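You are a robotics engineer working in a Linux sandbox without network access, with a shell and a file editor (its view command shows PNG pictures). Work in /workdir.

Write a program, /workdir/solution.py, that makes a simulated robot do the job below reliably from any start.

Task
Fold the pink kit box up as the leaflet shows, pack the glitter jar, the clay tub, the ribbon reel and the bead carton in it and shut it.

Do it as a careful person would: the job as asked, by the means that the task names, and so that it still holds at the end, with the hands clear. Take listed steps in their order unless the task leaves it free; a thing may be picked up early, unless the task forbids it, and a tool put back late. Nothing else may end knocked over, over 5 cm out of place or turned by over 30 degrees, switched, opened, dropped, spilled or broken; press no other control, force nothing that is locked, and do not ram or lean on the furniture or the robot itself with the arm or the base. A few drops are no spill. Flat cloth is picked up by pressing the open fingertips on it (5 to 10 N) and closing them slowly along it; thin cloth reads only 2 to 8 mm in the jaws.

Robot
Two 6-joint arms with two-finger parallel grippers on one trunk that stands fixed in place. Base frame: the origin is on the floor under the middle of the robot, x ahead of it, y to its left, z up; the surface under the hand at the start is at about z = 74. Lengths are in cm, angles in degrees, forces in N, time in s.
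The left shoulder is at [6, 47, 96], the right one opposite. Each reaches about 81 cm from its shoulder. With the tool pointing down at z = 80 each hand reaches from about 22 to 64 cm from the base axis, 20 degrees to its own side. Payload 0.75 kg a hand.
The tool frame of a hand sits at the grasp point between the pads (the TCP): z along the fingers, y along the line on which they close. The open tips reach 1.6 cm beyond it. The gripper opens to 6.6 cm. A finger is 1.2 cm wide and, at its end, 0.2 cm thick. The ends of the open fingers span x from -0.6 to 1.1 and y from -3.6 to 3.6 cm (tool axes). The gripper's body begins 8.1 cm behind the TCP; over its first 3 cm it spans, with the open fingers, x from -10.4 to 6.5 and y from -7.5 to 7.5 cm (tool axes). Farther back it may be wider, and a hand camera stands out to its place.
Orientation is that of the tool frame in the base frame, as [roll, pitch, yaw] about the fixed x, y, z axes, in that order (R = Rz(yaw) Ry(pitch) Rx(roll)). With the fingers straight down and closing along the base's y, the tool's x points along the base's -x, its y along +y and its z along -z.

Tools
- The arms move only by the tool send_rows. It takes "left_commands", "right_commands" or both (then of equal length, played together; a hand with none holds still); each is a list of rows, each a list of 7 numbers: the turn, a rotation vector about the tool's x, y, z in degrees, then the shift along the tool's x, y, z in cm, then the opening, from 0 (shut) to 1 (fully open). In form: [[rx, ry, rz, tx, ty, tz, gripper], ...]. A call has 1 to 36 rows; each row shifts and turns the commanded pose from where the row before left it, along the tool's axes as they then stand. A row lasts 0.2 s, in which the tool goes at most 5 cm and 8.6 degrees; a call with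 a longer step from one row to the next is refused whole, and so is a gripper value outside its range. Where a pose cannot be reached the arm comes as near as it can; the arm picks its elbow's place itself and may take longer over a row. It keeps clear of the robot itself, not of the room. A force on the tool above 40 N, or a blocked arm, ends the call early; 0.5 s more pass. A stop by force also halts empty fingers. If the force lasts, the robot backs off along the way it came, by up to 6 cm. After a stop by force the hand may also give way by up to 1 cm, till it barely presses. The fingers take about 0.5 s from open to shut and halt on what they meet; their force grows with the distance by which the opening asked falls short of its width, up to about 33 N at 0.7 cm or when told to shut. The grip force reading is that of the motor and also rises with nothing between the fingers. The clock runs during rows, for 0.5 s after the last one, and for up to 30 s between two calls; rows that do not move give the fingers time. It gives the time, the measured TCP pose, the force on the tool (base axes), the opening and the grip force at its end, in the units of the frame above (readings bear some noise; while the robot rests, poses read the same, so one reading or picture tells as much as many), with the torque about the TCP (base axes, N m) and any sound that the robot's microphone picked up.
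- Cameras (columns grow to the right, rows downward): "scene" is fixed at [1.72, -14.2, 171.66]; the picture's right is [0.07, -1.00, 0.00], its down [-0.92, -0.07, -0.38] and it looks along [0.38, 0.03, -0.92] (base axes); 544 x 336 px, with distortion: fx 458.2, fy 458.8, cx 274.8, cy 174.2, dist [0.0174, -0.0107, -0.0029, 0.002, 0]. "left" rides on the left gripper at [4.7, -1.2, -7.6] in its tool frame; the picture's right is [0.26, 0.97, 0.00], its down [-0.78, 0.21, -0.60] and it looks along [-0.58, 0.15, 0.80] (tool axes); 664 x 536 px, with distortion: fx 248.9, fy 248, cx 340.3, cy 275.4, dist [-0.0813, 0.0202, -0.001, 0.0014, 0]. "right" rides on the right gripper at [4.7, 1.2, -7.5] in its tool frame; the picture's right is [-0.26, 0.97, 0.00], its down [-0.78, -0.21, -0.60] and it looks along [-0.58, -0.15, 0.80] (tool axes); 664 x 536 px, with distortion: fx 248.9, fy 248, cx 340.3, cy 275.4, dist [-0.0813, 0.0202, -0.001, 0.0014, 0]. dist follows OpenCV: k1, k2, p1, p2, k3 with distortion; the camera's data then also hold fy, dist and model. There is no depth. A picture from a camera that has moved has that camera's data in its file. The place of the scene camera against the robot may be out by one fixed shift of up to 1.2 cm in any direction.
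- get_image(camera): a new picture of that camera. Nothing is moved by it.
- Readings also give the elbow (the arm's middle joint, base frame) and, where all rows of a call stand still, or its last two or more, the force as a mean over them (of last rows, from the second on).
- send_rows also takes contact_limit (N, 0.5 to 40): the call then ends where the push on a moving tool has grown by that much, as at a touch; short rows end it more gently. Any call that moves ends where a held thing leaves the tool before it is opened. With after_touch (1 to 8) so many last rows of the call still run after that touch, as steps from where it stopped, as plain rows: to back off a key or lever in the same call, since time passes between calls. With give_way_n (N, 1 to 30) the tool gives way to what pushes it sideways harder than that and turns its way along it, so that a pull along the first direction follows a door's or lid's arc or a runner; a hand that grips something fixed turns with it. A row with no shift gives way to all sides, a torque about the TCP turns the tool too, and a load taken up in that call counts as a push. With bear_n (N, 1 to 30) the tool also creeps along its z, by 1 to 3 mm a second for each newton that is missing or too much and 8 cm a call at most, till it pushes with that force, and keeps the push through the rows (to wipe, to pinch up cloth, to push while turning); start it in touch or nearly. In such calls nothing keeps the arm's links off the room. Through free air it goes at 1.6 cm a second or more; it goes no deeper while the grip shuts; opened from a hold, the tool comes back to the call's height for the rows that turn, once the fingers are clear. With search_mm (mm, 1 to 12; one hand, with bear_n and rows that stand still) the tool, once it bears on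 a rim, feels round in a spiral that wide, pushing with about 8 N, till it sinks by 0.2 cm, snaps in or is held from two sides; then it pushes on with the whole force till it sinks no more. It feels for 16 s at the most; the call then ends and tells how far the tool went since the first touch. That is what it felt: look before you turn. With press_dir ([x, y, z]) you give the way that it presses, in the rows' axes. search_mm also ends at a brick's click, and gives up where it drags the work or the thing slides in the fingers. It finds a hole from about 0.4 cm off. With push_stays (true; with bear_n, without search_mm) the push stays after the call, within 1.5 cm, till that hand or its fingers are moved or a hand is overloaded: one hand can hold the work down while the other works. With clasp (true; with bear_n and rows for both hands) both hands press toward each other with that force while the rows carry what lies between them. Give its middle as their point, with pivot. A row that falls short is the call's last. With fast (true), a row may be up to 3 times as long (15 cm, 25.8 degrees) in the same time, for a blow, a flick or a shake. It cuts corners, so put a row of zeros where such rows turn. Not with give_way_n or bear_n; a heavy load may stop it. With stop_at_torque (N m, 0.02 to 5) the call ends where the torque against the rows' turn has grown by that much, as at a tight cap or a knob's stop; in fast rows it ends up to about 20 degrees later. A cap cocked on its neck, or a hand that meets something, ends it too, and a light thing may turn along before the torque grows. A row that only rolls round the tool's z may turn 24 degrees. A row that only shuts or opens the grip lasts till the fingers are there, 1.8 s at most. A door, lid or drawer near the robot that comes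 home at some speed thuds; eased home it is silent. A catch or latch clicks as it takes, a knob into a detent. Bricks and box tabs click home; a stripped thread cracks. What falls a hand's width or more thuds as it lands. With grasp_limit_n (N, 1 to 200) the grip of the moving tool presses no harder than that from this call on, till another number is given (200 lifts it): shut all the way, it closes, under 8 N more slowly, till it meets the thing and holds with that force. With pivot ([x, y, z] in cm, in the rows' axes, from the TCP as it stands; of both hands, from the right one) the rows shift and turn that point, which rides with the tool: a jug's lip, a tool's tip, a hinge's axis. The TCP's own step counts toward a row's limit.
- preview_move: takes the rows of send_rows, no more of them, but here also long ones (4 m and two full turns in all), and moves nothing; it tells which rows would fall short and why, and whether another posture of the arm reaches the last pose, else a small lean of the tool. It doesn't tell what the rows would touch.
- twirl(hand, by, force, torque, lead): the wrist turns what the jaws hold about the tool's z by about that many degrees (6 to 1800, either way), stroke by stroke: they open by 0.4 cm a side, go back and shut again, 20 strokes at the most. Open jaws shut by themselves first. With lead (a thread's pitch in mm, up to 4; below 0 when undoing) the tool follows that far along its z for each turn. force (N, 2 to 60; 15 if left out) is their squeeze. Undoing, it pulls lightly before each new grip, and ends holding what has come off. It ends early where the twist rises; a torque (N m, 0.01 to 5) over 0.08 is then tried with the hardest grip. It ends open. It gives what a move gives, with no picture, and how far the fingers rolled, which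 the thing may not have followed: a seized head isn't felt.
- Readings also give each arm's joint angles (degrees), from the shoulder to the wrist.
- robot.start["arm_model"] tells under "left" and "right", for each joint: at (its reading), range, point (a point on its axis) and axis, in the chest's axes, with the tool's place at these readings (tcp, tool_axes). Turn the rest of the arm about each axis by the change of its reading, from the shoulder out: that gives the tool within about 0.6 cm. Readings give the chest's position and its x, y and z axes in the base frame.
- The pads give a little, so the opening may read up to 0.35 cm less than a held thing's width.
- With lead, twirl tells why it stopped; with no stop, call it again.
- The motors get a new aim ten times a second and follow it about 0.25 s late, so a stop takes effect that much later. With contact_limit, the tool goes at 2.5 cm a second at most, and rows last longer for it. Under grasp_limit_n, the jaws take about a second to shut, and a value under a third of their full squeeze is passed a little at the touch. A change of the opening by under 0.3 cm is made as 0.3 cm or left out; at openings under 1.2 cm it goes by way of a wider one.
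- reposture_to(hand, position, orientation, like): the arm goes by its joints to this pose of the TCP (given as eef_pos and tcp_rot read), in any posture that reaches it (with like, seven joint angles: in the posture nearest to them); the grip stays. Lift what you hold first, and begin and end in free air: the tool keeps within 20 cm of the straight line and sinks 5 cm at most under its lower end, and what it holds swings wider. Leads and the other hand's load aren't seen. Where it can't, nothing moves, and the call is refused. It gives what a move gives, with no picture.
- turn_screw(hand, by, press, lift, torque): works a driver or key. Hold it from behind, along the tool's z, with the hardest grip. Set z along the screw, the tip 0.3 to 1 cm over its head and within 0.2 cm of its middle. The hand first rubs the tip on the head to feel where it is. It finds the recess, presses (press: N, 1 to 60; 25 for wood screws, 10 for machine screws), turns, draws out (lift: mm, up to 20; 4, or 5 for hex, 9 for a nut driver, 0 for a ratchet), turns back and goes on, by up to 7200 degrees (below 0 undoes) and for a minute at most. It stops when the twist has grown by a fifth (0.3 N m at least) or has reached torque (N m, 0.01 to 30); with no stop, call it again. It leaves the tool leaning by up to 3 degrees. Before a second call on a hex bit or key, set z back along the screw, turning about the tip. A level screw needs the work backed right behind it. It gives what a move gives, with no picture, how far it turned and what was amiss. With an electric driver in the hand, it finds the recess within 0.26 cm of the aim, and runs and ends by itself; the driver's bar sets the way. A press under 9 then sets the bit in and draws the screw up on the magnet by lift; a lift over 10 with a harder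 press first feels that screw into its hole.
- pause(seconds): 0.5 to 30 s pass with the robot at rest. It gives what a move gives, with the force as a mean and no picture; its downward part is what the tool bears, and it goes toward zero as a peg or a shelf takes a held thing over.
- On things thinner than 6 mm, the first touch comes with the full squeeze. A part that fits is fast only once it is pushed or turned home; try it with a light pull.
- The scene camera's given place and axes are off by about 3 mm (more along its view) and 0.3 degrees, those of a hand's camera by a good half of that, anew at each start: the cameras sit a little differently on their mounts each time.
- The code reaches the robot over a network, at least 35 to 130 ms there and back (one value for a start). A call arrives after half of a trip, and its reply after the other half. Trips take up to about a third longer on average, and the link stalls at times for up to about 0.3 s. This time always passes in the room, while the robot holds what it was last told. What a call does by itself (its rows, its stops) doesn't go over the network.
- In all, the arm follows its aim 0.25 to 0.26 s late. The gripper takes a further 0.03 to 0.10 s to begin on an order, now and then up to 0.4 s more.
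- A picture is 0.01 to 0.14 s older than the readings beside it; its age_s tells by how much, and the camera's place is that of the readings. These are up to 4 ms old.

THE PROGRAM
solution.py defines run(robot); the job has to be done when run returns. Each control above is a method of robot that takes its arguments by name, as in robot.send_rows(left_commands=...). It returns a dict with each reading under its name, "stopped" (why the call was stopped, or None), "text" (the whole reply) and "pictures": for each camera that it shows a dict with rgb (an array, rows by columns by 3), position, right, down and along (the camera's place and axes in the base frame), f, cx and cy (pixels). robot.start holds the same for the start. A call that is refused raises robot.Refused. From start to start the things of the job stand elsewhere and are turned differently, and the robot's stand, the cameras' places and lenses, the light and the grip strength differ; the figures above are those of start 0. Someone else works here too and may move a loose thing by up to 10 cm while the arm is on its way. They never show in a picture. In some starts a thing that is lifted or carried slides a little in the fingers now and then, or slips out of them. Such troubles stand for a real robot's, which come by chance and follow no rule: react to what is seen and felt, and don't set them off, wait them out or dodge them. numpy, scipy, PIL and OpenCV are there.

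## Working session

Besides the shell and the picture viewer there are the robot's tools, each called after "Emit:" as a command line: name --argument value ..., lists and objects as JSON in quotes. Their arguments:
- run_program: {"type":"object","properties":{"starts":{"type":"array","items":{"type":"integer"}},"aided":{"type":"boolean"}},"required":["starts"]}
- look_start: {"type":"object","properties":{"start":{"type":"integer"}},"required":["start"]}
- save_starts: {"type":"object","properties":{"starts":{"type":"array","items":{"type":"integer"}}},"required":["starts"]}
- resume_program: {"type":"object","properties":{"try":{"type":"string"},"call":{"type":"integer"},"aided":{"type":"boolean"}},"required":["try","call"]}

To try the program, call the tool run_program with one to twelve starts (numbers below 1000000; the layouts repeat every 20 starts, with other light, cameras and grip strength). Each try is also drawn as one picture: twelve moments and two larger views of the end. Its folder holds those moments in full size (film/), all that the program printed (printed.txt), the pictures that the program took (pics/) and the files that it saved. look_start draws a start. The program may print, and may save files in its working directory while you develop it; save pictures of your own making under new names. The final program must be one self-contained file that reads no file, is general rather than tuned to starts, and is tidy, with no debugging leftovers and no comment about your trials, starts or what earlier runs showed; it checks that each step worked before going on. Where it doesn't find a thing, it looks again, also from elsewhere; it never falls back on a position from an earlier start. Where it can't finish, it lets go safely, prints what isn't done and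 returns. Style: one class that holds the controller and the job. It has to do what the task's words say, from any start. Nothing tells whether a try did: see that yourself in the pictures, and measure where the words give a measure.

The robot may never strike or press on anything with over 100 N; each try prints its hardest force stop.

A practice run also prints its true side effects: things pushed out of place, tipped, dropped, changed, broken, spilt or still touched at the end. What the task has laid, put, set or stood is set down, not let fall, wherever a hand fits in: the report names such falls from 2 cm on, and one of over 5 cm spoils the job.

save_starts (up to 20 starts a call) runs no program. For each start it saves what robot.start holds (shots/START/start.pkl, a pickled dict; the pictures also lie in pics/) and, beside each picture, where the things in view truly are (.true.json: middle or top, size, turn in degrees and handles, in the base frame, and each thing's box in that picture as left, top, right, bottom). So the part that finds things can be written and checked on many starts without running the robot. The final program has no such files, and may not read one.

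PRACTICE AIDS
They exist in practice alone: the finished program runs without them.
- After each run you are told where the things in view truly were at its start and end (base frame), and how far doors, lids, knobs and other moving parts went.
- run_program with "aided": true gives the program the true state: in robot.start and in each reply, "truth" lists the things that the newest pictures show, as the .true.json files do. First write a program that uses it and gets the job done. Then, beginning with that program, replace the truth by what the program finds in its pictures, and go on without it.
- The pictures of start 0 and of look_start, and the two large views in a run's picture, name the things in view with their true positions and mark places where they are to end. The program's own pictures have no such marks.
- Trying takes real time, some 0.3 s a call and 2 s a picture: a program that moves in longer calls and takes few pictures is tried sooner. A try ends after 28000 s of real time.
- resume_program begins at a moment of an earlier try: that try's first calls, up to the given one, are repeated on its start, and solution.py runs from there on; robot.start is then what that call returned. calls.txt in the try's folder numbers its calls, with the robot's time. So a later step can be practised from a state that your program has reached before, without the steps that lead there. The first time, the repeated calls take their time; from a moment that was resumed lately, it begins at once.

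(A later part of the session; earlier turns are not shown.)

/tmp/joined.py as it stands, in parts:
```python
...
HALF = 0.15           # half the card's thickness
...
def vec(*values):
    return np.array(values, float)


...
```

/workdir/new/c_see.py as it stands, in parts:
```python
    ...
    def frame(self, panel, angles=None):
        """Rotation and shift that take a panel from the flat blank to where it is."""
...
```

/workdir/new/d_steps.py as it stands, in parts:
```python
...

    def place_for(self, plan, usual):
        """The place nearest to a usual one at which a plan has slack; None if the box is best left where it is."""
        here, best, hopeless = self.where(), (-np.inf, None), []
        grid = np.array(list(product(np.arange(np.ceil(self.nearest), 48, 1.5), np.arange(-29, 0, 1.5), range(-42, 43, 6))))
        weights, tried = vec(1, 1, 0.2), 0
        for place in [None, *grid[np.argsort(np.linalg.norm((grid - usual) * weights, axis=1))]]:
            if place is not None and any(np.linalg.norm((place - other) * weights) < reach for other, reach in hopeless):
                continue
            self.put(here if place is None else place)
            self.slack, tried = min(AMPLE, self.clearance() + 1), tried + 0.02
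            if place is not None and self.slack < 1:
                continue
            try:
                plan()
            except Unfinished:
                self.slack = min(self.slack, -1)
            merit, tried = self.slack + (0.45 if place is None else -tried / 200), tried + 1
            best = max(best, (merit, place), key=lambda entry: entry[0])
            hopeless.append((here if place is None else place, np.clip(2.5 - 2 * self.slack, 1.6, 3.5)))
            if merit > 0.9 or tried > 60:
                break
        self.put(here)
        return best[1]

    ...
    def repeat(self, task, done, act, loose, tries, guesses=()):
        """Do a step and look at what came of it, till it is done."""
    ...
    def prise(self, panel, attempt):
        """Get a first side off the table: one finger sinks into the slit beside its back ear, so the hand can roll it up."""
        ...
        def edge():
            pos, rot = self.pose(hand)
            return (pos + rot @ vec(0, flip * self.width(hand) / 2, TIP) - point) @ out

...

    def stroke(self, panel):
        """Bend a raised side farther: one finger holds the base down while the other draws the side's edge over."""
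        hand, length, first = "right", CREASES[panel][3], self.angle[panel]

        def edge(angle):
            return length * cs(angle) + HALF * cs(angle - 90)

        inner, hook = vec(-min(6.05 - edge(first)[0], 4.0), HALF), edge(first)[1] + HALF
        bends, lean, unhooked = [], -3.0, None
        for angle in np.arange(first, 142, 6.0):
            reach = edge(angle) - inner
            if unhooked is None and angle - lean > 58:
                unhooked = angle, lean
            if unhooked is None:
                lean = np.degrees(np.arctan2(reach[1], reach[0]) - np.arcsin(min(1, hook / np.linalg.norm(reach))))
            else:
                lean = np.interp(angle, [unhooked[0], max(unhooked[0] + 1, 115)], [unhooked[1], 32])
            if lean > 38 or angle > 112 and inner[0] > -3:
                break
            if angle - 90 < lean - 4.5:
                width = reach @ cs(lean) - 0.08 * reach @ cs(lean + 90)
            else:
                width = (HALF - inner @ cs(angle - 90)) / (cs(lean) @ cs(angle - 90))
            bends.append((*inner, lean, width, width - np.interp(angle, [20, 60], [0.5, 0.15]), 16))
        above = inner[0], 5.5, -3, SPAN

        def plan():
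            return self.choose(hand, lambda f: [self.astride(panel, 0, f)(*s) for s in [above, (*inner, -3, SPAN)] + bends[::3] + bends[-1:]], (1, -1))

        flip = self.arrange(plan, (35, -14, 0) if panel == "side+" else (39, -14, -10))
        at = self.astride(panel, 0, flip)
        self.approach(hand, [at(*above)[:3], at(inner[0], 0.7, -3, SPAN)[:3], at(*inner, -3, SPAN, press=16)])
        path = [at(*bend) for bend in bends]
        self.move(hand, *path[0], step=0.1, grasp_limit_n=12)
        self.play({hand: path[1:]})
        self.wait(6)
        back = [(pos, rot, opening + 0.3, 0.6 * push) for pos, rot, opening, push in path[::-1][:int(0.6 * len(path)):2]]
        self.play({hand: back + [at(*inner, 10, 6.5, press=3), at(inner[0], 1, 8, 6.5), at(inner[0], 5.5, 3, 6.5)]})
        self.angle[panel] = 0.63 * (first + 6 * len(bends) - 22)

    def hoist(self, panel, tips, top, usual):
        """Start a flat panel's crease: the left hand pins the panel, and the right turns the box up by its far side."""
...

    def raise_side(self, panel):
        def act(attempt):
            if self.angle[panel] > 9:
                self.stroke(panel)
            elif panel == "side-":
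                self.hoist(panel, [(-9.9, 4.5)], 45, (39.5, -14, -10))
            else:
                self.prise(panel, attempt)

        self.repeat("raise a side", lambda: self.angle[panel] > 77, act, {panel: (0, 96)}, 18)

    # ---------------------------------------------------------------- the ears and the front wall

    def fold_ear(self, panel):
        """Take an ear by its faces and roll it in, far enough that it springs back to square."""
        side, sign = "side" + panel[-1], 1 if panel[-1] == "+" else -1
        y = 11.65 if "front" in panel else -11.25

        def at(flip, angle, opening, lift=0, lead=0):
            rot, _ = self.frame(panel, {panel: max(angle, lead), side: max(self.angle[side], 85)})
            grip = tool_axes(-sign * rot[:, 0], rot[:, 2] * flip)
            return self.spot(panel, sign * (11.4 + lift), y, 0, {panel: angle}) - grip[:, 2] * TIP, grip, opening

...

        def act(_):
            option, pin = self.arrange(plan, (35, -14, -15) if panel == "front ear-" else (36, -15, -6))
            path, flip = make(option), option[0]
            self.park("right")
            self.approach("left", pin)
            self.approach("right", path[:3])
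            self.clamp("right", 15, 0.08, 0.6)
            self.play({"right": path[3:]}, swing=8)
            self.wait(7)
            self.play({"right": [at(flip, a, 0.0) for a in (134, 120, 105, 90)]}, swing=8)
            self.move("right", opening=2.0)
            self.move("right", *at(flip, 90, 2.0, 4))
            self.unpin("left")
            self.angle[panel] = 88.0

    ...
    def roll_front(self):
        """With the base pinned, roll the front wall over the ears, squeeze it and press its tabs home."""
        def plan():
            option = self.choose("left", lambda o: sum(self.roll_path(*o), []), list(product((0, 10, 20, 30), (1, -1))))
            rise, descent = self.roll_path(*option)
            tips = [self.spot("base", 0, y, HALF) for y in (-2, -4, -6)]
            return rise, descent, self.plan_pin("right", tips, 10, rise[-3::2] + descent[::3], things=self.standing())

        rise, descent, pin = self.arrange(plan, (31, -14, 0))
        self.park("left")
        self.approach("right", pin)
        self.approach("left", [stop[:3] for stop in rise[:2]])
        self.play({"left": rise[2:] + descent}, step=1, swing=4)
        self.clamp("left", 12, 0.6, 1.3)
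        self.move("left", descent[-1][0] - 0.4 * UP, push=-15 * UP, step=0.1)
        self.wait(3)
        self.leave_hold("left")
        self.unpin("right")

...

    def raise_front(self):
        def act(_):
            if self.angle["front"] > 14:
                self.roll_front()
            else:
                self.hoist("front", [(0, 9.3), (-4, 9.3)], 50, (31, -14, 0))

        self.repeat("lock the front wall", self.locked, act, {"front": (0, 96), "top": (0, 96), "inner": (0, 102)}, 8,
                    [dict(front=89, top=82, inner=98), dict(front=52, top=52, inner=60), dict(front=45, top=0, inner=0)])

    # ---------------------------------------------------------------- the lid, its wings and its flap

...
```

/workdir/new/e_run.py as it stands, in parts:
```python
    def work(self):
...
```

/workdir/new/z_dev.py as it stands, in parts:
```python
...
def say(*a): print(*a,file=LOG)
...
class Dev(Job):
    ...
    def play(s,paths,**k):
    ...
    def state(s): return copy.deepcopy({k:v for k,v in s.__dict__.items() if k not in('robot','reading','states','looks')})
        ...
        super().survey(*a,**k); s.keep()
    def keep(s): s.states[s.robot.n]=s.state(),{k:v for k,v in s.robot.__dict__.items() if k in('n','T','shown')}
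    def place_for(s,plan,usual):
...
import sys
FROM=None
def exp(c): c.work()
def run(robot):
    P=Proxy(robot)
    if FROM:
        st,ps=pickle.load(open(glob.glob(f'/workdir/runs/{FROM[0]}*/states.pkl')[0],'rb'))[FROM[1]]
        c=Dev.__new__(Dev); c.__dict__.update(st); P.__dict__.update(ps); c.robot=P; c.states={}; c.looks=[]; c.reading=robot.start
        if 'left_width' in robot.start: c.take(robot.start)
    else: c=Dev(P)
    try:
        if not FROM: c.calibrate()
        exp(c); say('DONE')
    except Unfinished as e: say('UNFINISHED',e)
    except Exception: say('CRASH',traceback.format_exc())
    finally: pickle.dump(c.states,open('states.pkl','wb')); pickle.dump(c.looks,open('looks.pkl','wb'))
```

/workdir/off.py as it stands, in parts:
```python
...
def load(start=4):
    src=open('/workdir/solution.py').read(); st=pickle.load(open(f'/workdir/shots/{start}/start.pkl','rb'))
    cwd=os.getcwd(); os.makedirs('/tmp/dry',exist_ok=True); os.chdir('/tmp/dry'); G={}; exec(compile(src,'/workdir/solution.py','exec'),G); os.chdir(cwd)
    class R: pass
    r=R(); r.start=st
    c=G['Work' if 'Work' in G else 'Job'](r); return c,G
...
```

```bash
cd /workdir && awk '/^#264 LOOK/,/^#282 LOOK/' runs/044_start4/log.txt | cut -c1-170; grep -l "click" runs/0[23]*/log.txt | head; awk '/^#338 LOOK/,/^#356 LOOK/' runs/044_start0/log.txt | cut -c1-170 | grep -v -E "travel|let_go"
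```

```text
#264 LOOK  606 0.83 [ 35.1 -14.9 -18.1] err [-0.2 -0.  -0.1] FW=21/25? WT=-5/1? IW=20/0? t=618 cpu 0
#265 travel r [ 33.2 -20.9  81.2] e [0.03 0.29 0.36] [ 0.5 -0.5  0.6] F [1 0 2] w 0.0 25.8 | 
#266 approach r [ 33.1 -21.2  76.6] e [-0.03 -0.05  0.14] [-0.   0.   0.6] F [-1  0  2] w 0.0 25.7 | 
#267 approach r [ 33.  -21.4  75.8] e [-0.16 -0.2  -0.06] [-0.4  0.5  0.2] F [-7 -8 24] w 0.0 26.2 | 
#268 travel l [40.6  3.3 84. ] e [0.06 0.06 0.33] [ 0.1 -0.2  0.1] F [-4  4  1] w 1.46 0.2 | box=(35.4,-14.8,-18.0)
#269 approach l [40.8  3.1 77.9] e [ 0.27 -0.2   0.21] [-0.  -0.5  0.2] F [1 0 1] w 1.46 0.0 | 
#270 roll_front l [36.5 -9.6 80.8] e [-0.38 -1.77  3.22] [-2.6 -1.4 -1. ] F [-3  0 19] w 1.15 3.9 | S-=87 F-=126 FW=92 IW=6 WT=81 S+=87 F+=125 box=(35.6,-14.8,-18.0)
#271 clamp l [36.7 -9.5 80.7] e [-0.16 -1.72  3.09] [-2.9 -1.7 -1. ] F [-5  3 27] w 0.0 26.0 | S-=89 F-=125 WT=84 S+=89 box=(35.6,-14.8,-19.0)
#272 clamp l [36.7 -9.5 80.6] e [-0.16 -1.72  3.07] [-3.  -1.7 -1. ] F [-5  6 24] w 0.0 25.4 | F-=126 box=(35.6,-14.8,-18.0)
TROUBLE Unfinished('the left hand missed its hold')
#273 let_go l [36.7 -9.7 80.7] e [-0.05 -0.12  0.07] [ 0.   0.1 -0.5] F [2 0 2] w 1.48 0.0 | F-=112 FW=84 WT=91 F+=110
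#274 let_go l [34.8 -8.8 85.5] e [-0.22 -0.08 -0.76] [ 0.7  0.4 -0.3] F [  4 -11  -2] w 1.48 0.1 | S-=79 F-=86 FW=51 IW=2 WT=47 S+=81 F+=86
#275 let_go l [34.6 -8.7 88.1] e [-0.35 -0.   -1.19] [ 1.2  0.7 -0.8] F [ 1 -2 -3] w 1.48 0.0 | 
#276 let_go r [ 33.4 -20.7  76.1] e [0.27 0.63 0.3 ] [ 0.5 -0.4 -0. ] F [-1  0  8] w 1.43 0.0 | FW=50 box=(35.7,-14.9,-18.0)
#277 let_go r [ 32.7 -22.9  81.5] e [ 0.01 -0.05 -0.02] [ 0.4  0.5 -0.7] F [ 2  3 -2] w 1.51 0.1 | box=(35.6,-15.0,-18.0)
#278 let_go r [ 32.6 -22.8  84.5] e [-0.05  0.07 -0.07] [ 0.6  0.5 -0.5] F [ 0  0 -3] w 1.51 0.1 | 
#279 travel l [29.2 17.7 95.2] e [ 0.18 -0.41  0.18] [-0.9 -0.7 -0.3] F [ 4 -4  0] w 6.61 0.0 | 
#280 travel r [ 36.3 -21.4  94.5] e [ 0.1   0.19 -0.29] [-0.2  0.1 -0.4] F [-4 -2 -1] w 6.58 0.1 | 
#282 LOOK  563 0.81 [ 35.4 -15.1 -18.7] err [-0.2 -0.1 -0.7] FW=56/50? WT=-1/47 IW=47/2 t=651 cpu 14
runs/031_start4/log.txt
#338 LOOK  531 0.83 [ 30.7 -18.5 -35.5] err [-0.5  0.3 -0.5] t=794 cpu 0
#340 approach r [ 29.6 -20.7  76.5] e [-0.19  0.2  -0.07] [0.1 0.2 0.1] F [-3 -2  3] w 0.0 22.0 | 
#341 approach r [ 29.8 -20.9  75.9] e [-0.02 -0.03 -0.11] [-0.5 -1.   1.6] F [-2  0 11] w 0.0 21.6 | 
#343 approach l [41.3 -2.9 78.2] e [ 0.16 -0.34  0.58] [-0.8 -0.5 -0. ] F [0 0 2] w 1.46 0.0 | 
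#344 roll_front l [ 34.2 -13.7  81.2] e [-0.13 -1.63  3.65] [-3.4 -2.  -0.9] F [-5  6 21] w 0.9 0.0 | S-=76 F-=130 FW=97 IW=8 WT=62 S+=77 F+=129 box=(31.2,-18.9,-36.0)
#345 clamp l [ 34.  -14.   81.2] e [-0.31 -1.86  3.61] [-4.  -1.9 -1.1] F [-2 -1 17] w 0.0 25.8 | S-=78 F-=129 FW=96 WT=66 S+=78
#346 clamp l [ 34.1 -13.9  81.2] e [-0.26 -1.77  3.62] [-3.8 -2.  -1.1] F [-1 -2 18] w 0.0 25.6 | F-=128 FW=94 WT=68 S+=79 F+=128
TROUBLE Unfinished('the left hand missed its hold')
#356 LOOK  620 0.82 [ 30.7 -18.9 -35.9] err [-0.4  0.3  0.1] FW=53/53 WT=23/35 IW=14/2 t=826 cpu 14
```

```bash
cd /workdir && awk '/^#95 LOOK/,/^#145 LOOK/' runs/044_start0/log.txt | cut -c1-150 | grep -v -E "travel|let_go"; grep -A22 "chose left" runs/031_start4/log.txt | grep -E "TRIAL" | cut -c1-200 | head -20
```

```text
#95 LOOK  613 0.93 [ 40.1 -18.5   6.8] err [-0.4  0.1 -0.2] S+=33/34 t=187 cpu 1
#97 approach r [ 49.7 -17.3  76.1] e [-0.14  0.05 -0.13] [ 0.  -0.2  0.2] F [1 0 1] w 6.48 0.1 | 
#98 approach r [ 49.7 -17.3  75.9] e [-0.13  0.04  0.13] [-0.5  0.3 -0.1] F [-15  -8  23] w 6.42 0.0 | 
#99 stroke r [ 49.6 -17.3  75.9] e [0.18 0.01 0.1 ] [-0.1  0.   0. ] F [8 4 9] w 5.46 0.0 | box=(40.6,-18.6,7.0)
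#100 stroke r [ 47.2 -18.   76.8] e [ 0.5  -0.34  0.49] [ 0.8  0.2 -1.8] F [ 6  2 12] w 3.23 9.4 | S+=68 box=(38.4,-19.1,6.0)
#101 pause S+=71
#102 stroke r [ 49.6 -17.2  81.3] e [ 0.    0.14 -0.16] [ 0.2 -0.1  0.2] F [-1 -1 -3] w 6.53 0.1 | S+=40 box=(38.4,-18.9,7.0)
#105 LOOK  629 0.92 [ 37.9 -18.8   6.4] err [-0.5  0.1 -0.6] S+=39/40 t=214 cpu 1
#107 approach r [ 47.4 -17.6  76.1] e [-0.07  0.16 -0.16] [-0.1  0.1  0.3] F [1 0 2] w 6.53 0.1 | 
#108 approach r [ 47.3 -17.6  75.8] e [-0.12  0.09  0.1 ] [-0.3 -0.3  0.3] F [-1  0 22] w 6.43 0.0 | 
#109 stroke r [ 47.2 -17.7  75.8] e [0.16 0.09 0.09] [ 0.  -0.2  0.3] F [ 6  5 11] w 5.52 1.3 | S+=41 box=(38.6,-18.9,6.0)
#110 stroke r [ 44.5 -18.2  76.5] e [ 0.06 -0.15  0.1 ] [ 1.1  0.9 -2.1] F [6 5 8] w 2.43 0.1 | S+=111 box=(38.4,-19.0,6.0)
#111 pause box=(38.3,-19.0,6.0)
#112 stroke r [ 47.3 -17.6  81.4] e [ 0.03  0.12 -0.05] [-0.1 -0.3  0. ] F [ 0  0 -4] w 6.53 0.2 | S+=64 box=(38.0,-19.0,6.0)
#115 LOOK  605 0.89 [ 37.6 -18.9   6. ] err [-0.4  0.1  0. ] S+=64/64 t=239 cpu 1
#117 approach r [ 45.6 -18.1  76.2] e [-0.02 -0.04 -0.09] [-0.2  0.3 -0.2] F [0 0 2] w 6.53 0.0 | 
#118 approach r [ 45.6 -18.1  75.8] e [-0.01 -0.09  0.11] [-0.1 -0.1 -0.2] F [-1 -1 22] w 6.42 0.0 | 
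#119 stroke r [ 45.3 -18.1  75.9] e [ 0.23 -0.05  0.1 ] [ 0.1 -0.2 -0.1] F [ 7  4 11] w 5.33 0.1 | box=(38.1,-19.0,6.0)
#120 stroke r [ 42.6 -18.7  76.5] e [ 0.11 -0.38  0.14] [ 1.3  0.7 -2. ] F [ 4  1 12] w 2.5 2.1 | S+=123 box=(37.2,-19.3,6.0)
#121 pause S+=124 box=(37.1,-19.3,6.0)
#122 stroke r [ 45.5 -18.1  81.5] e [ 0.07 -0.06  0.08] [ 0.   0.  -0.4] F [-1  0 -4] w 6.46 0.0 | S+=72 box=(37.0,-19.2,6.0)
#125 LOOK  621 0.92 [ 36.6 -19.1   5.8] err [-0.4  0.1 -0.2] S+=72/72 t=265 cpu 1
#127 approach r [ 44.8 -18.3  76.4] e [0.2  0.01 0.08] [-0.   0.2 -0.4] F [1 0 2] w 6.46 0.1 | 
#128 approach r [ 44.7 -18.3  75.8] e [ 0.15 -0.03  0.1 ] [ 0.  -0.2 -0.3] F [-7 -4 25] w 6.45 0.1 | 
#129 stroke r [ 44.2 -18.4  75.9] e [ 0.49 -0.03  0.12] [ 0.3 -0.6 -0.1] F [6 3 8] w 4.83 0.0 | box=(37.3,-19.2,6.0)
#130 stroke r [ 41.8 -18.9  76.5] e [ 0.27 -0.34  0.14] [ 1.3  0.9 -2.2] F [4 1 9] w 2.69 0.8 | S+=122 box=(36.4,-19.4,5.0)
#131 pause 
#132 stroke r [ 44.4 -18.3  81.4] e [ 0.02  0.02 -0.01] [ 0.2 -0.2  0.1] F [-1  0 -4] w 6.53 0.1 | S+=72 box=(36.2,-19.3,6.0)
#135 LOOK  638 0.93 [ 35.7 -19.2   5.4] err [-0.5  0.1 -0.6] S+=72/72 t=292 cpu 1
#137 approach r [ 43.5 -18.3  76.4] e [-0.14  0.15  0.16] [-0.  -0.1  0.1] F [1 1 2] w 6.53 0.0 | 
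#138 approach r [ 43.6 -18.4  75.8] e [-0.08  0.03  0.11] [-0.2 -0.1  0.2] F [-5 -2 22] w 6.4 0.0 | 
#139 stroke r [ 43.  -18.5  75.9] e [0.11 0.02 0.11] [ 0.2 -0.1  0.1] F [ 6  4 12] w 4.82 0.0 | S+=74 box=(36.3,-19.3,6.0)
#140 stroke r [ 40.9 -18.9  76.6] e [ 0.19 -0.15  0.16] [ 1.5  0.8 -2.4] F [ 5  1 15] w 2.82 0.1 | S+=135 box=(36.2,-19.4,5.0)
#141 pause F+=-1 box=(36.1,-19.4,5.0)
#142 stroke r [ 43.7 -18.3  81.2] e [ 0.22  0.15 -0.26] [ 0.  -0.1 -0.2] F [ 0  0 -4] w 6.54 0.1 | S+=80 box=(36.0,-19.3,5.0)
#145 LOOK  624 0.91 [ 35.5 -19.2   5.3] err [-0.5  0.1  0.3] S+=79/80 t=318 cpu 1
```

```bash
cd /workdir && python3 - <<'E'
s=open('new/d_steps.py').read()
s=s.replace('''    def stroke(self, panel):
''','''    def stroke(self, panel, top):
''')
s=s.replace("vec(-min(6.05 - edge(first)[0], 4.0), HALF)","vec(-min(6.05 - edge(first)[0], 4.7), HALF)")
s=s.replace("for angle in np.arange(first, 142, 6.0):","for angle in np.linspace(first, top, int((top - first) / 6) + 1):")
s=s.replace("if lean > 38 or angle > 112 and inner[0] > -3:","if lean > 38 or angle > 112 and inner[0] > -3 or angle > 140 and inner[0] > -4:")
s=s.replace("[0.5, 0.15]), 16))","[0.5, 0.15]), 20))\n            last = angle").replace("SPAN, press=16)","SPAN, press=20)")
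s=s.replace("self.angle[panel] = 0.63 * (first + 6 * len(bends) - 22)","self.angle[panel] = 0.63 * (last - 14)")
old=s[s.index('    def raise_side('):s.index('    # ---------------------------------------------------------------- the ears')]
new='''    def raise_side(self, panel):
        """Bend a side till it stays upright: leaning out, it would lift its ears into the way of the front wall."""
        top = 148.0

        def act(_):
            nonlocal top
            if self.angle[panel] > 9:
                self.stroke(panel, top)
                top = min(top + 4 * (self.angle[panel] > 82), 160)
            elif panel == "side-":
                self.hoist(panel, [(-9.9, 4.5)], 45, (39.5, -14, -10))
            else:
                self.prise(panel, _)

        self.repeat("raise a side", lambda: self.angle[panel] > 84, act, {panel: (0, 96), "wing" + panel[-1]: (0, 24)}, 20)

'''.replace("def act(_)","def act(attempt)").replace("prise(panel, _)","prise(panel, attempt)")
s=s.replace(old,new)
s=s.replace('''            rot, _ = self.frame(panel, {panel: max(angle, lead), side: max(self.angle[side], 85)})''','''            rot, _ = self.frame(panel, {panel: max(angle, lead), side: 88})''')
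s=s.replace("y, 0, {panel: angle}) - grip","y, 0, {panel: angle, side: min(self.angle[side], 88)}) - grip")
old=s[s.index('    def raise_front('):s.index('    # ---------------------------------------------------------------- the lid')]
new='''    def raise_front(self):
        self.repeat("raise the front wall", lambda: self.angle["front"] > 14,
                    lambda _: self.hoist("front", [(0, 9.3), (-4, 9.3)], 50, (31, -14, 0)), {"front": (0, 45)}, 4)
        self.repeat("lock the front wall", self.locked, lambda _: self.roll_front(), {"front": (0, 96), "top": (0, 96), "inner": (0, 102)}, 4,
                    [dict(front=89, top=82, inner=98), dict(front=52, top=52, inner=60), dict(front=52, top=45, inner=0)])

'''
s=s.replace(old,new)
s=s.replace('''        self.play({"left": rise[2:] + descent}, step=1, swing=4)''','''        self.angle["front"] = 50.0
        self.play({"left": rise[2:] + descent}, step=1, swing=4)''')
open('new/d_steps.py','w').write(s)
s=open('new/z_dev.py').read()
old=s[s.index("    def keep(s)"):s.index("    def place_for")]
s=s.replace(old,"""    def keep(s): s.states[s.robot.n]=s.state(),{k:v for k,v in s.robot.__dict__.items() if k in('n','T','shown')},mark(s.reading)
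""")
old=s[s.index("    if FROM:"):s.index("        c=Dev.__new__")]
s=s.replace(old,"""    FROM=robot.start['clock']>1
    if FROM:
        m=mark(robot.start); A=[(np.abs(x[2]-m).sum(),f,n,x) for f in sorted(glob.glob('/workdir/runs/*/states.pkl'))[-40:] for n,x in pickle.load(open(f,'rb')).items() if len(x)>2]
        d,f,n,(st,ps,_)=min(A,key=lambda a:a[0]); say('FROM',f.split('/')[-2],n,round(d,2))
""")
s=s.replace("FROM=None\n","def mark(r): return np.r_[r['clock']/10,r['left_eef_pos'],r['right_eef_pos']]\n")
open('new/z_dev.py','w').write(s)
E
cat > e.py <<'E'
def exp(c):
    c.fine=('roll_front',); rf=c.roll_front
    def once():
        if getattr(c,'rolled',0): raise SystemExit
        c.rolled=1; rf()
    c.roll_front=once
    try: c.work()
    except SystemExit: pass
E
./mk e.py; timeout 200 python3 dry.py 3
```

```text
Traceback (most recent call last):
  File "/workdir/dry.py", line 44, in <module>
    t=time.time(); G['run'](R()); G['LOG'].close()
                   ~~~~~~~~^^^^^
  File "/workdir/solution.py", line 1501, in run
    finally: pickle.dump(c.states,open('states.pkl','wb')); pickle.dump(c.looks,open('looks.pkl','wb'))
             ~~~~~~~~~~~^^^^^^^^^^^^^^^^^^^^^^^^^^^^^^^^^^
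AttributeError: Can't get local object 'exp.<locals>.once'
```

Emit:
run_program --starts '[4,7]' --aided true

```text
start 4: the program crashed; ended at 712 s after 325 calls; force stops 0; side effects: none; picture: runs/045_start4/film.png
truly, at the start (base frame, cm): pink kit box middle [35.5, -13.9, 74.1], turned -180.0 degrees; glitter jar middle [39.1, 19.3, 76.5], turned -94.0 degrees; pink kit box inside top [35.5, -14.1, 74.3], turned -180.0 degrees; clay tub middle [38.5, 11.3, 76.4], turned -94.0 degrees; ribbon reel middle [29.1, 20.0, 75.9], turned -94.0 degrees; bead carton middle [28.5, 12.1, 76.0], turned -94.0 degrees; kit goods board middle [33.8, 15.7, 74.4], turned -94.0 degrees; pink kit box right side middle [24.6, -14.0, 74.1], turned to 0.0 degrees (shut 90.0, open 0.0); pink kit box right front ear middle [24.5, -3.8, 74.1], turned to -0.0 degrees (shut 90.0, open 0.0); pink kit box front wall middle [35.4, -4.0, 74.1], turned to -0.0 degrees (shut 90.0, open 0.0); pink kit box inner wall middle [35.4, 1.2, 74.1], turned to 0.0 degrees (shut 90.0, open 0.0); pink kit box wall top middle [35.4, -1.4, 74.1], turned to -0.0 degrees (shut 90.0, open 0.0); pink kit box right back ear middle [24.6, -23.8, 74.1], turned to 0.0 degrees (shut 90.0, open 0.0); pink kit box back wall middle [35.5, -23.8, 74.1], turned to -0.0 degrees (shut 90.0, open 0.0); pink kit box left side middle [46.4, -13.8, 74.1], turned to 0.0 degrees (shut 90.0, open 0.0); pink kit box left front ear middle [46.3, -3.6, 74.1], turned to -0.0 degrees (shut 90.0, open 0.0)
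truly, at the end (base frame, cm): pink kit box middle [30.8, -15.4, 74.2], turned 162.0 degrees; glitter jar middle [39.1, 19.3, 76.5], turned -94.0 degrees; pink kit box inside top [30.7, -15.6, 74.3], turned 162.0 degrees; clay tub middle [38.5, 11.3, 76.4], turned -94.0 degrees; ribbon reel middle [29.1, 20.0, 75.9], turned -94.0 degrees; bead carton middle [28.5, 12.1, 76.0], turned -94.0 degrees; pink kit box left back ear middle [34.5, -24.4, 76.6], turned to 87.4 degrees (shut 90.0, open 0.0); pink kit box left side middle [39.2, -18.2, 76.4], turned to 85.6 degrees (shut 90.0, open 0.0); pink kit box right back ear middle [22.5, -20.6, 76.6], turned to 87.2 degrees (shut 90.0, open 0.0); pink kit box inner wall middle [33.5, -7.1, 79.9], turned to 27.8 degrees (shut 90.0, open 0.0); pink kit box back wall middle [27.7, -24.9, 74.2], turned to 0.0 degrees (shut 90.0, open 0.0); kit goods board middle [33.8, 15.7, 74.4], turned -94.0 degrees; pink kit box right side middle [22.4, -12.7, 76.4], turned to 85.3 degrees (shut 90.0, open 0.0); pink kit box left front ear middle [38.8, -10.2, 76.6], turned to 87.6 degrees (shut 90.0, open 0.0); pink kit box wall top middle [34.0, -5.6, 78.0], turned to 54.1 degrees (shut 90.0, open 0.0); pink kit box right front ear middle [27.4, -6.5, 76.6], turned to 87.0 degrees (shut 90.0, open 0.0)
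truly, parts that move: pink kit box right side turns from 90 (shut) to 0 (open) degrees: 0 at the start, 0 to 143.9 on the way, 85.3 at the end; pink kit box right front ear turns from 90 (shut) to 0 (open) degrees: -0 at the start, -21.9 to 147.5 on the way, 87 at the end; pink kit box front wall turns from 90 (shut) to 0 (open) degrees: -0 at the start, -6 to 91.2 on the way, 51.2 at the end; pink kit box inner wall turns from 90 (shut) to 0 (open) degrees: 0 at the start, 0 to 58.5 on the way, 27.8 at the end; pink kit box wall top turns from 90 (shut) to 0 (open) degrees: -0 at the start, -0.1 to 98 on the way, 54.1 at the end; pink kit box right back ear turns from 90 (shut) to 0 (open) degrees: 0 at the start, -21.9 to 148 on the way, 87.2 at the end; pink kit box back wall turns from 90 (shut) to 0 (open) degrees: -0 at the start, -1.1 to 12.7 on the way, 0 at the end; pink kit box left side turns from 90 (shut) to 0 (open) degrees: 0 at the start, 0 to 143.6 on the way, 85.6 at the end
Traceback (most recent call last):
  File "solution.py", line 1501, in run
    finally: pickle.dump(c.states,open('states.pkl','wb')); pickle.dump(c.looks,open('looks.pkl','wb'))
             ~~~~~~~~~~~^^^^^^^^^^^^^^^^^^^^^^^^^^^^^^^^^^
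AttributeError: Can't get local object 'exp.<locals>.once'

start 7: the program crashed; ended at 612 s after 356 calls; force stops 7, the hardest at 49 N; side effects: none; picture: runs/045_start7/film.png
truly, at the start (base frame, cm): pink kit box middle [34.6, -15.2, 74.1], turned 152.0 degrees; glitter jar middle [39.3, 19.2, 76.5], turned -82.0 degrees; pink kit box inside top [34.5, -15.3, 74.3], turned 152.0 degrees; clay tub middle [40.4, 11.3, 76.4], turned -82.0 degrees; ribbon reel middle [29.4, 17.8, 75.9], turned -82.0 degrees; bead carton middle [30.5, 9.9, 76.0], turned -82.0 degrees; pink kit box front wall middle [39.2, -6.4, 74.1], turned to -0.0 degrees (shut 90.0, open 0.0); pink kit box right front ear middle [29.7, -1.1, 74.1], turned to -0.0 degrees (shut 90.0, open 0.0); pink kit box wall top middle [40.4, -4.1, 74.1], turned to -0.0 degrees (shut 90.0, open 0.0); pink kit box inner wall middle [41.6, -1.9, 74.1], turned to 0.0 degrees (shut 90.0, open 0.0); pink kit box right side middle [24.9, -10.1, 74.1], turned to 0.0 degrees (shut 90.0, open 0.0); pink kit box left front ear middle [49.0, -11.3, 74.1], turned to -0.0 degrees (shut 90.0, open 0.0); kit goods board middle [34.9, 14.6, 74.4], turned -82.0 degrees; pink kit box left side middle [44.2, -20.3, 74.1], turned to 0.0 degrees (shut 90.0, open 0.0); pink kit box back wall middle [30.0, -24.0, 74.1], turned to -0.0 degrees (shut 90.0, open 0.0); pink kit box right back ear middle [20.4, -18.8, 74.1], turned to 0.0 degrees (shut 90.0, open 0.0)
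truly, at the end (base frame, cm): pink kit box middle [44.3, -15.0, 74.2], turned 175.0 degrees; glitter jar middle [39.3, 19.2, 76.5], turned -82.0 degrees; pink kit box inside top [44.3, -15.2, 74.3], turned 175.0 degrees; clay tub middle [40.4, 11.3, 76.4], turned -82.0 degrees; ribbon reel middle [29.4, 17.8, 75.9], turned -82.0 degrees; bead carton middle [30.5, 9.9, 76.0], turned -82.0 degrees; pink kit box left back ear middle [52.7, -25.6, 76.4], turned to -8.5 degrees (shut 90.0, open 0.0); pink kit box left side middle [53.1, -15.7, 76.4], turned to 85.2 degrees (shut 90.0, open 0.0); pink kit box back wall middle [43.5, -24.9, 74.2], turned to -0.2 degrees (shut 90.0, open 0.0); leaflet middle [64.1, -16.0, 87.3], turned -89.0 degrees; kit goods board middle [34.9, 14.6, 74.4], turned -82.0 degrees; pink kit box right back ear middle [34.2, -24.1, 76.3], turned to -1.2 degrees (shut 90.0, open 0.0); pink kit box right side middle [35.1, -14.3, 76.3], turned to 74.6 degrees (shut 90.0, open 0.0); pink kit box lid middle [42.8, -34.3, 74.1], turned to 0.2 degrees (shut 90.0, open 0.0); pink kit box left lid wing middle [52.6, -35.4, 74.2], turned to 0.1 degrees (shut 90.0, open 0.0); pink kit box left front ear middle [54.0, -5.6, 76.4], turned to -2.0 degrees (shut 90.0, open 0.0)
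truly, parts that move: pink kit box front wall turns from 90 (shut) to 0 (open) degrees: -0 at the start, -0.1 to 4.3 on the way, -0.1 at the end; pink kit box right front ear turns from 90 (shut) to 0 (open) degrees: -0 at the start, -2.8 to 4.1 on the way, -1.1 at the end; pink kit box wall top turns from 90 (shut) to 0 (open) degrees: -0 at the start, -0 to 0.2 on the way, 0.1 at the end; pink kit box inner wall turns from 90 (shut) to 0 (open) degrees: 0 at the start, 0 to 0 on the way, 0 at the end; pink kit box right side turns from 90 (shut) to 0 (open) degrees: 0 at the start, 0 to 135.3 on the way, 74.6 at the end; pink kit box left front ear turns from 90 (shut) to 0 (open) degrees: -0 at the start, -8.5 to 4.4 on the way, -2 at the end; pink kit box left side turns from 90 (shut) to 0 (open) degrees: 0 at the start, 0 to 145.2 on the way, 85.2 at the end; pink kit box back wall turns from 90 (shut) to 0 (open) degrees: -0 at the start, -2 to -0 on the way, -0.2 at the end
Traceback (most recent call last):
  File "solution.py", line 1501, in run
    finally: pickle.dump(c.states,open('states.pkl','wb')); pickle.dump(c.looks,open('looks.pkl','wb'))
             ~~~~~~~~~~~^^^^^^^^^^^^^^^^^^^^^^^^^^^^^^^^^^
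AttributeError: Can't get local object 'exp.<locals>.once'
```

```bash
cd /workdir; ./lg 045
```

```text
== 045_start4
#40; #55 S+=18/18 W+=0/0; #65 S+=37/38 W+=-0/0; #75 S+=61/61 W+=-0/0; #85 S+=80/80 W+=0/0; #95 S+=85/85 F+=0/-7 B+=-0/-7 W+=0/0; P[39.5 -14 -12 ] #105 F+=-0/-7 B+=-0/-7; #125 S-=21/22 F+=-0/-7 B+=-0/-7 W-=0/0?; #135 S-=35/36 F+=-0/-7 B+=-0/-7 W-=-0/1?; #145 S-=63/60 F+=-0/-7 B+=-0/-7 W-=0/1?; #155 S-=75/75 F+=-0/-7 B+=-0/-7 W-=1/1?; #165 S-=84/85 F+=-0/-7 F-=-0/-7? B+=-0/-7 B-=-0/-7 W-=1/1?; #185 F+=-0/-7 F-=-0/-7? B+=-0/-7 B-=88/87; #204 F+=-0/-7 F-=-0/-7? B+=88/88; P[36.5 -15.5 -6 ] #215 F+=-0/-7 F-=-0/-7?; #236 F+=89/88 F-=-0/-7?; #259 F-=88/87; #278 FW=26/25?; P[30.5 -15.5 -18 ] #288; 
  !'a move ended early: stopped in row 1 (left hand): the held thing left the tool; the commanded pose is now the  #325 FW=43/51? WT=73/54 IW=17/28; 
DONE
== 045_start7
#40 err[0.7, 0.4, 1.0]; #55 err[0.8, 0.3, 0.6] S+=18/18 W+=-0/0; #65 err[0.7, 0.3, 0.8] S+=37/39 W+=-0/0; #75 err[0.7, 0.4, 0.7] S+=62/63 W+=0/0; #85 err[0.8, 0.3, 0.7] S+=80/81 W+=0/0; 
  !'a move ended early: stopped in row 2 (right hand): the force on the tool passed its limit at 49 N (the reading #103 err[0.8, 0.3, 0.8] S+=86/86 B+=-0/-8 W+=0/0; #122 err[0.8, 0.3, 0.3] S-=18/19 B+=-0/-8 W-=12/0?; P[39.5 -14 -12 ] #132 err[0.8, 0.4, 0.9] F+=-0/-8 B+=-0/-8 W-=11/0?; 
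  !'a move ended early: stopped in row 9 (right hand): the force on the tool passed its limit at 44 N (the reading #148 err[0.8, 0.4, 0.9] S-=28/28 F+=-0/-8 B+=-0/-8 W-=10/10?; 
  !'a move ended early: stopped in row 10 (right hand): the force on the tool passed its limit at 40 N (the readin #164 err[0.8, 0.4, 0.5] S-=35/35 F+=-0/-8 B+=-0/-8 W-=10/10?; #175 err[1.1, 0.3, -0.0] S-=60/60 F+=-0/-8 B+=-0/-8 W-=7/10?; P[39.5 -14 -12 ] #185 err[0.7, 0.4, 1.4] F+=-0/-7? B+=-0/-8; #196 err[0.8, 0.5, 1.1] S-=69/70 F+=-0/-7 B+=-0/-8 W-=10/10?; 
  !'a move ended early: stopped in row 13 (right hand): the force on the tool passed its limit at 40 N (the readin #211 err[0.8, 0.6, 1.2] S-=73/73 B+=-0/-8 W-=10/10; 
  !'a move ended early: stopped in row 11 (right hand): the force on the tool passed its limit at 40 N (the readin #226 err[0.8, 0.5, 1.3] S-=74/75 B+=-0/-8 W-=10/10?; P[39.5 -14 -12 ] 
  !'the right hand finds no way to its work') #236 err[0.9, 0.5, 1.2] S-=74/75 B+=-0/-8 W-=10/10?; P[39.5 -14 -12 ] 
  !'the right hand finds no way to its work') #246 err[0.9, 0.5, 1.2] S-=73/75 B+=-0/-8 W-=10/10?; P[39.5 -14 -12 ] 
  !'the right hand finds no way to its work') #256 err[0.8, 0.5, 1.2] S-=74/75 B+=-0/-8 W-=9/10?; P[39.5 -14 -12 ] 
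  !'the right hand finds no way to its work') #266 err[0.8, 0.5, 1.2] S-=73/75 B+=-0/-8 W-=9/10?; P[39.5 -14 -12 ] 
  !'the right hand finds no way to its work') #276 err[0.8, 0.5, 1.1] S-=73/75 B+=-0/-8 W-=9/10?; P[39.5 -14 -12 ] 
  !'the right hand finds no way to its work') #286 err[0.8, 0.5, 1.2] S-=74/75 B+=-0/-8 W-=9/10?; P[39.5 -14 -12 ] 
  !'the right hand finds no way to its work') #296 err[0.8, 0.5, 1.2] S-=73/75 B+=-0/-8 W-=9/10?; P[39.5 -14 -12 ] 
  !'the right hand finds no way to its work') #306 err[0.8, 0.5, 1.2] S-=73/75 B+=-0/-8 W-=9/10?; P[39.5 -14 -12 ] 
  !'the right hand finds no way to its work') #316 err[0.8, 0.5, 1.3] S-=74/75 B+=-0/-8 W-=9/10?; P[39.5 -14 -12 ] 
  !'the right hand finds no way to its work') #326 err[0.8, 0.5, 1.2] S-=73/75 B+=-0/-8 W-=10/10?; P[39.5 -14 -12 ] 
  !'the right hand finds no way to its work') #336 err[0.8, 0.5, 1.2] S-=73/75 B+=-0/-8 W-=9/10?; P[39.5 -14 -12 ] 
  !'the right hand finds no way to its work') #346 err[0.8, 0.5, 1.2] S-=74/75 B+=-0/-8 W-=9/10?; P[39.5 -14 -12 ] 
  !'the right hand finds no way to its work') #356 err[0.8, 0.5, 1.2] S-=73/75 B+=-0/-8 W-=9/10?; 
UNFINISHED could not raise a side: the right hand finds no way to its work
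```

```bash
cd /workdir && awk '/^#288 LOOK/,/^TROUBLE/' runs/045_start4/log.txt | cut -c1-170 | grep -v "roll_front r" | sed 's/roll_front//'; grep CAL runs/045_start7/log.txt | cut -c1-300;  awk '/^#75 LOOK/,/^TROUBLE/' runs/045_start7/log.txt | cut -c1-150 | grep -v travel
```

```text
#288 LOOK  543 0.85 [ 30.6 -15.6 -17.7] err [-0.2 -0.2  0.3] t=664 cpu 0
#290 learn r [ 29.9 -18.5  80.8] e [ 0.07  0.03 -0.05] [-0.3 -0.   0. ] F [1 1 0] w 0.0 3.8 | 
#290 travel r [ 29.9 -18.5  80.8] e [ 0.07  0.03 -0.05] [-0.3 -0.   0. ] F [1 1 0] w 0.0 3.8 | 
#291 approach r [ 29.8 -18.7  76.4] e [ 0.04 -0.14 -0.13] [0.2 0.1 0.3] F [-2 -1  2] w 0.0 3.8 | 
#292 approach r [ 29.9 -19.1  75.7] e [ 0.12 -0.53 -0.24] [-1.1 -0.  -0.3] F [-5 -6 16] w 0.0 3.4 | 
#293 travel l [35.6  2.5 83.4] e [-0.28 -0.3  -0.14] [-0.2  0.2 -0.2] F [-3  4  2] w 1.48 0.0 | 
#294 approach l [35.9  2.4 78. ] e [ 0.09 -0.37  0.49] [-0.5 -0.5 -0.1] F [ 1 -1  1] w 1.48 0.1 | 
#295  l [35.6  1.8 77.8] e [0.14 0.26 0.23] [ 0.  -0.3 -0.6] F [-5 10  5] w 1.43 0.0 | FW=24
#296  l [35.5  1.5 78.5] e [ 0.28  0.65 -0.38] [ 0.5 -0.  -0.1] F [-2  6 -1] w 1.43 0.1 | FW=29
#297  l [35.3  0.5 79.9] e [ 0.38  0.63 -0.15] [ 0.4 -0.1  0.1] F [-2  8  1] w 1.4 0.0 | FW=36 IW=3 WT=4 box=(30.9,-15.4,-18.0)
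#298  l [35.  -1.  81.2] e [0.41 0.21 0.21] [-0.  -0.5  0.3] F [0 7 2] w 1.43 0.1 | FW=42 IW=9 WT=10 box=(30.9,-15.5,-18.0)
#299  l [34.5 -2.4 82.3] e [0.33 0.01 0.43] [-0.7 -0.7  0.4] F [-1  7  2] w 1.46 0.1 | FW=55 IW=8 WT=9 box=(30.9,-15.4,-18.0)
#300  l [34.1 -3.7 82.9] e [0.3  0.01 0.41] [-0.8 -0.7  0.4] F [-2  7  2] w 1.46 0.0 | FW=64
#301  l [33.6 -4.9 83.2] e [0.25 0.21 0.37] [-0.7 -0.6  0.4] F [-1  6  2] w 1.46 0.1 | F-=87 FW=73 IW=7 WT=8
#302  l [32.8 -6.4 83.3] e [-0.08  0.17  0.28] [-0.5 -0.5  0.1] F [-1  6  0] w 1.46 0.0 | F-=89 FW=86 IW=6 WT=7 F+=89
#303  l [32.  -7.7 83.5] e [-0.63 -0.25  0.13] [-0.6  0.1 -0. ] F [-1 10  2] w 1.93 0.0 | F-=95 FW=91 IW=12 WT=15 F+=95
#304  l [31.7 -8.3 83.2] e [-0.63 -0.16  0.1 ] [-0.8  0.2  0.3] F [-1  9  3] w 2.46 0.1 | F-=99 IW=13 WT=26 F+=99
#305  l [31.6 -8.9 82.7] e [-0.64 -0.16  0.08] [-0.9  0.1  0.5] F [-2 10  4] w 2.94 0.0 | S-=84 F-=100 WT=39 F+=100
#306  l [31.4 -9.3 82.1] e [-0.65 -0.14  0.05] [-0.7 -0.   0.7] F [-2  9  5] w 3.53 0.0 | F-=99 WT=52 F+=99
#307  l [31.3 -9.5 81.6] e [-0.66 -0.13  0.05] [-0.8  0.3  0.8] F [-2  8  4] w 4.03 0.4 | S-=85 F-=98 WT=64 F+=98
#308  l [31.7 -9.1 82. ] e [-0.51 -0.36  0.17] [-0.2 -1.2  0.1] F [  1 -10   0] w 4.0 0.0 | F-=94 FW=89 IW=10 WT=63 F+=94
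#309  l [32.4 -8.6 80.6] e [ 0.36  0.58 -0.18] [ 1.2 -0.8  0.9] F [-3  0  6] w 4.0 0.3 | S-=88 F-=89 FW=82 IW=12 WT=88 S+=88 F+=89
#310  l [32.5 -8.6 80.2] e [0.48 0.53 0.23] [ 1.  -0.7  1. ] F [-4  2  9] w 4.0 0.2 | S-=90 FW=83 WT=94 S+=90
#311  l [32.5 -8.7 79.8] e [0.46 0.37 0.54] [ 0.5 -0.9  1. ] F [-4  1 10] w 3.61 0.1 | FW=84 IW=28 WT=89 box=(31.0,-15.4,-18.0)
#312  l [32.5 -9.  79.4] e [ 0.36 -0.02  0.82] [-0.1 -1.   1.1] F [-3  2  9] w 3.02 0.3 | FW=86 IW=33 WT=90
#313  l [32.6 -9.1 79. ] e [ 0.46 -0.22  0.91] [-0.8 -1.1  0.9] F [ 0  0 11] w 2.46 5.2 | F-=90 FW=90 IW=34 WT=98 F+=90 box=(31.0,-15.3,-18.0)
!! a move ended early: stopped in row 1 (left hand): the held thing left the tool; the commanded pose is now the measured one
#314  l [32.9 -8.8 78.7] e [0. 0. 0.] [0. 0. 0.] F [-2  6  2] w 1.6 31.0 | IW=58 WT=97 box=(31.0,-15.4,-18.0)
TROUBLE Unfinished('a move ended early: stopped in row 1 (left hand): the held thing left the tool; the commanded pose is now the measured one')
CAL 14 [0.2 0.3 0.3 0.3 0.4 0.2 0.4 0.2 0.3 0.3 0.4 0.5 0.3 0.4]
CAL 14 [0.2 0.3 0.3 0.3 0.4 0.2 0.4 0.2 0.3 0.3 0.4 0.5 0.3 0.4]
CAL {'left': array([-0.23, -0.07,  0.38, -1.64, -0.9 , -2.06]), 'right': array([ 0.95,  0.12, -0.36, -0.64, -3.21,  4.53])} leaflet [ 55.38 -14.82  74.  ] board [35.32 14.87] [34.9, 14.6, 74.4] [0.5 0.5] [0.4 0.7] [0.7 0.6] [0.6 0.7]
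#75 LOOK  536 0.91 [ 34.7 -14.8 -28.3] err [0.7 0.4 0.7] S+=62/63 W+=0/0 t=160 cpu 2
#77 approach r [ 42.  -18.7  76.3] e [-0.   -0.05  0.07] [ 0.1 -0.  -0.4] F [0 0 2] w 6.55 0.1 | 
#78 approach r [ 41.9 -18.8  75.9] e [-0.07 -0.17  0.18] [-0.5  0.1 -0.4] F [-9 -6 28] w 6.47 0.1 | 
#79 stroke r [ 41.8 -18.8  75.9] e [ 0.27 -0.39  0.18] [-0.1 -0.2 -0.4] F [ 3  2 17] w 5.31 0.0 | box=(34.3,-15.3,-29.0)
#80 stroke r [ 39.6 -17.7  76.7] e [ 0.34 -0.48  0.27] [ 2.4  1.9 -4.1] F [ 5 -2 30] w 2.65 3.6 | F+=-4 S+=136 B+=-4
#81 pause F+=-7 S+=138 B+=-7
#82 stroke r [ 41.8 -18.5  81.1] e [-0.01  0.1  -0.28] [-0.2  0.3 -0.3] F [ 1  0 -3] w 6.45 0.0 | F+=-1 S+=81 B+=-1 box=(33.9,-15.0,-29.0)
#85 LOOK  518 0.91 [ 34.7 -14.7 -28.3] err [0.8 0.3 0.7] S+=80/81 W+=0/0 t=184 cpu 1
#87 approach r [ 41.2 -18.2  76.2] e [-0.03 -0.09 -0.06] [-0.2  0.2  0.1] F [0 1 2] w 6.45 0.1 | 
#88 approach r [ 41.2 -18.3  75.9] e [ 0.02 -0.18  0.19] [-0.4 -0.1  0. ] F [-5 -3 35] w 6.36 0.1 | 
#89 stroke r [ 40.6 -18.   76. ] e [ 0.14 -0.26  0.18] [-0.2 -0.2  0.2] F [ 0 -3 15] w 4.89 0.2 | box=(34.1,-15.1,-29.0)
#90 stroke r [ 38.8 -17.2  76.7] e [ 0.35 -0.46  0.34] [ 2.7  2.3 -3.8] F [ 4 -4 31] w 2.98 9.2 | S+=142 B+=-13
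#91 pause S+=145 B+=-25 box=(34.0,-15.1,-29.0)
!! a move ended early: stopped in row 2 (right hand): the force on the tool passed its limit at 49 N (the readings are from after the stop); the comma
#92 stroke r [ 39.  -17.2  76.8] e [0. 0. 0.] [0. 0. 0.] F [1 2 4] w 3.59 0.1 | S+=128 B+=-8
TROUBLE Unfinished('a move ended early: stopped in row 2 (right hand): the force on the tool passed its limit at 49 N (the readings are from after the
```

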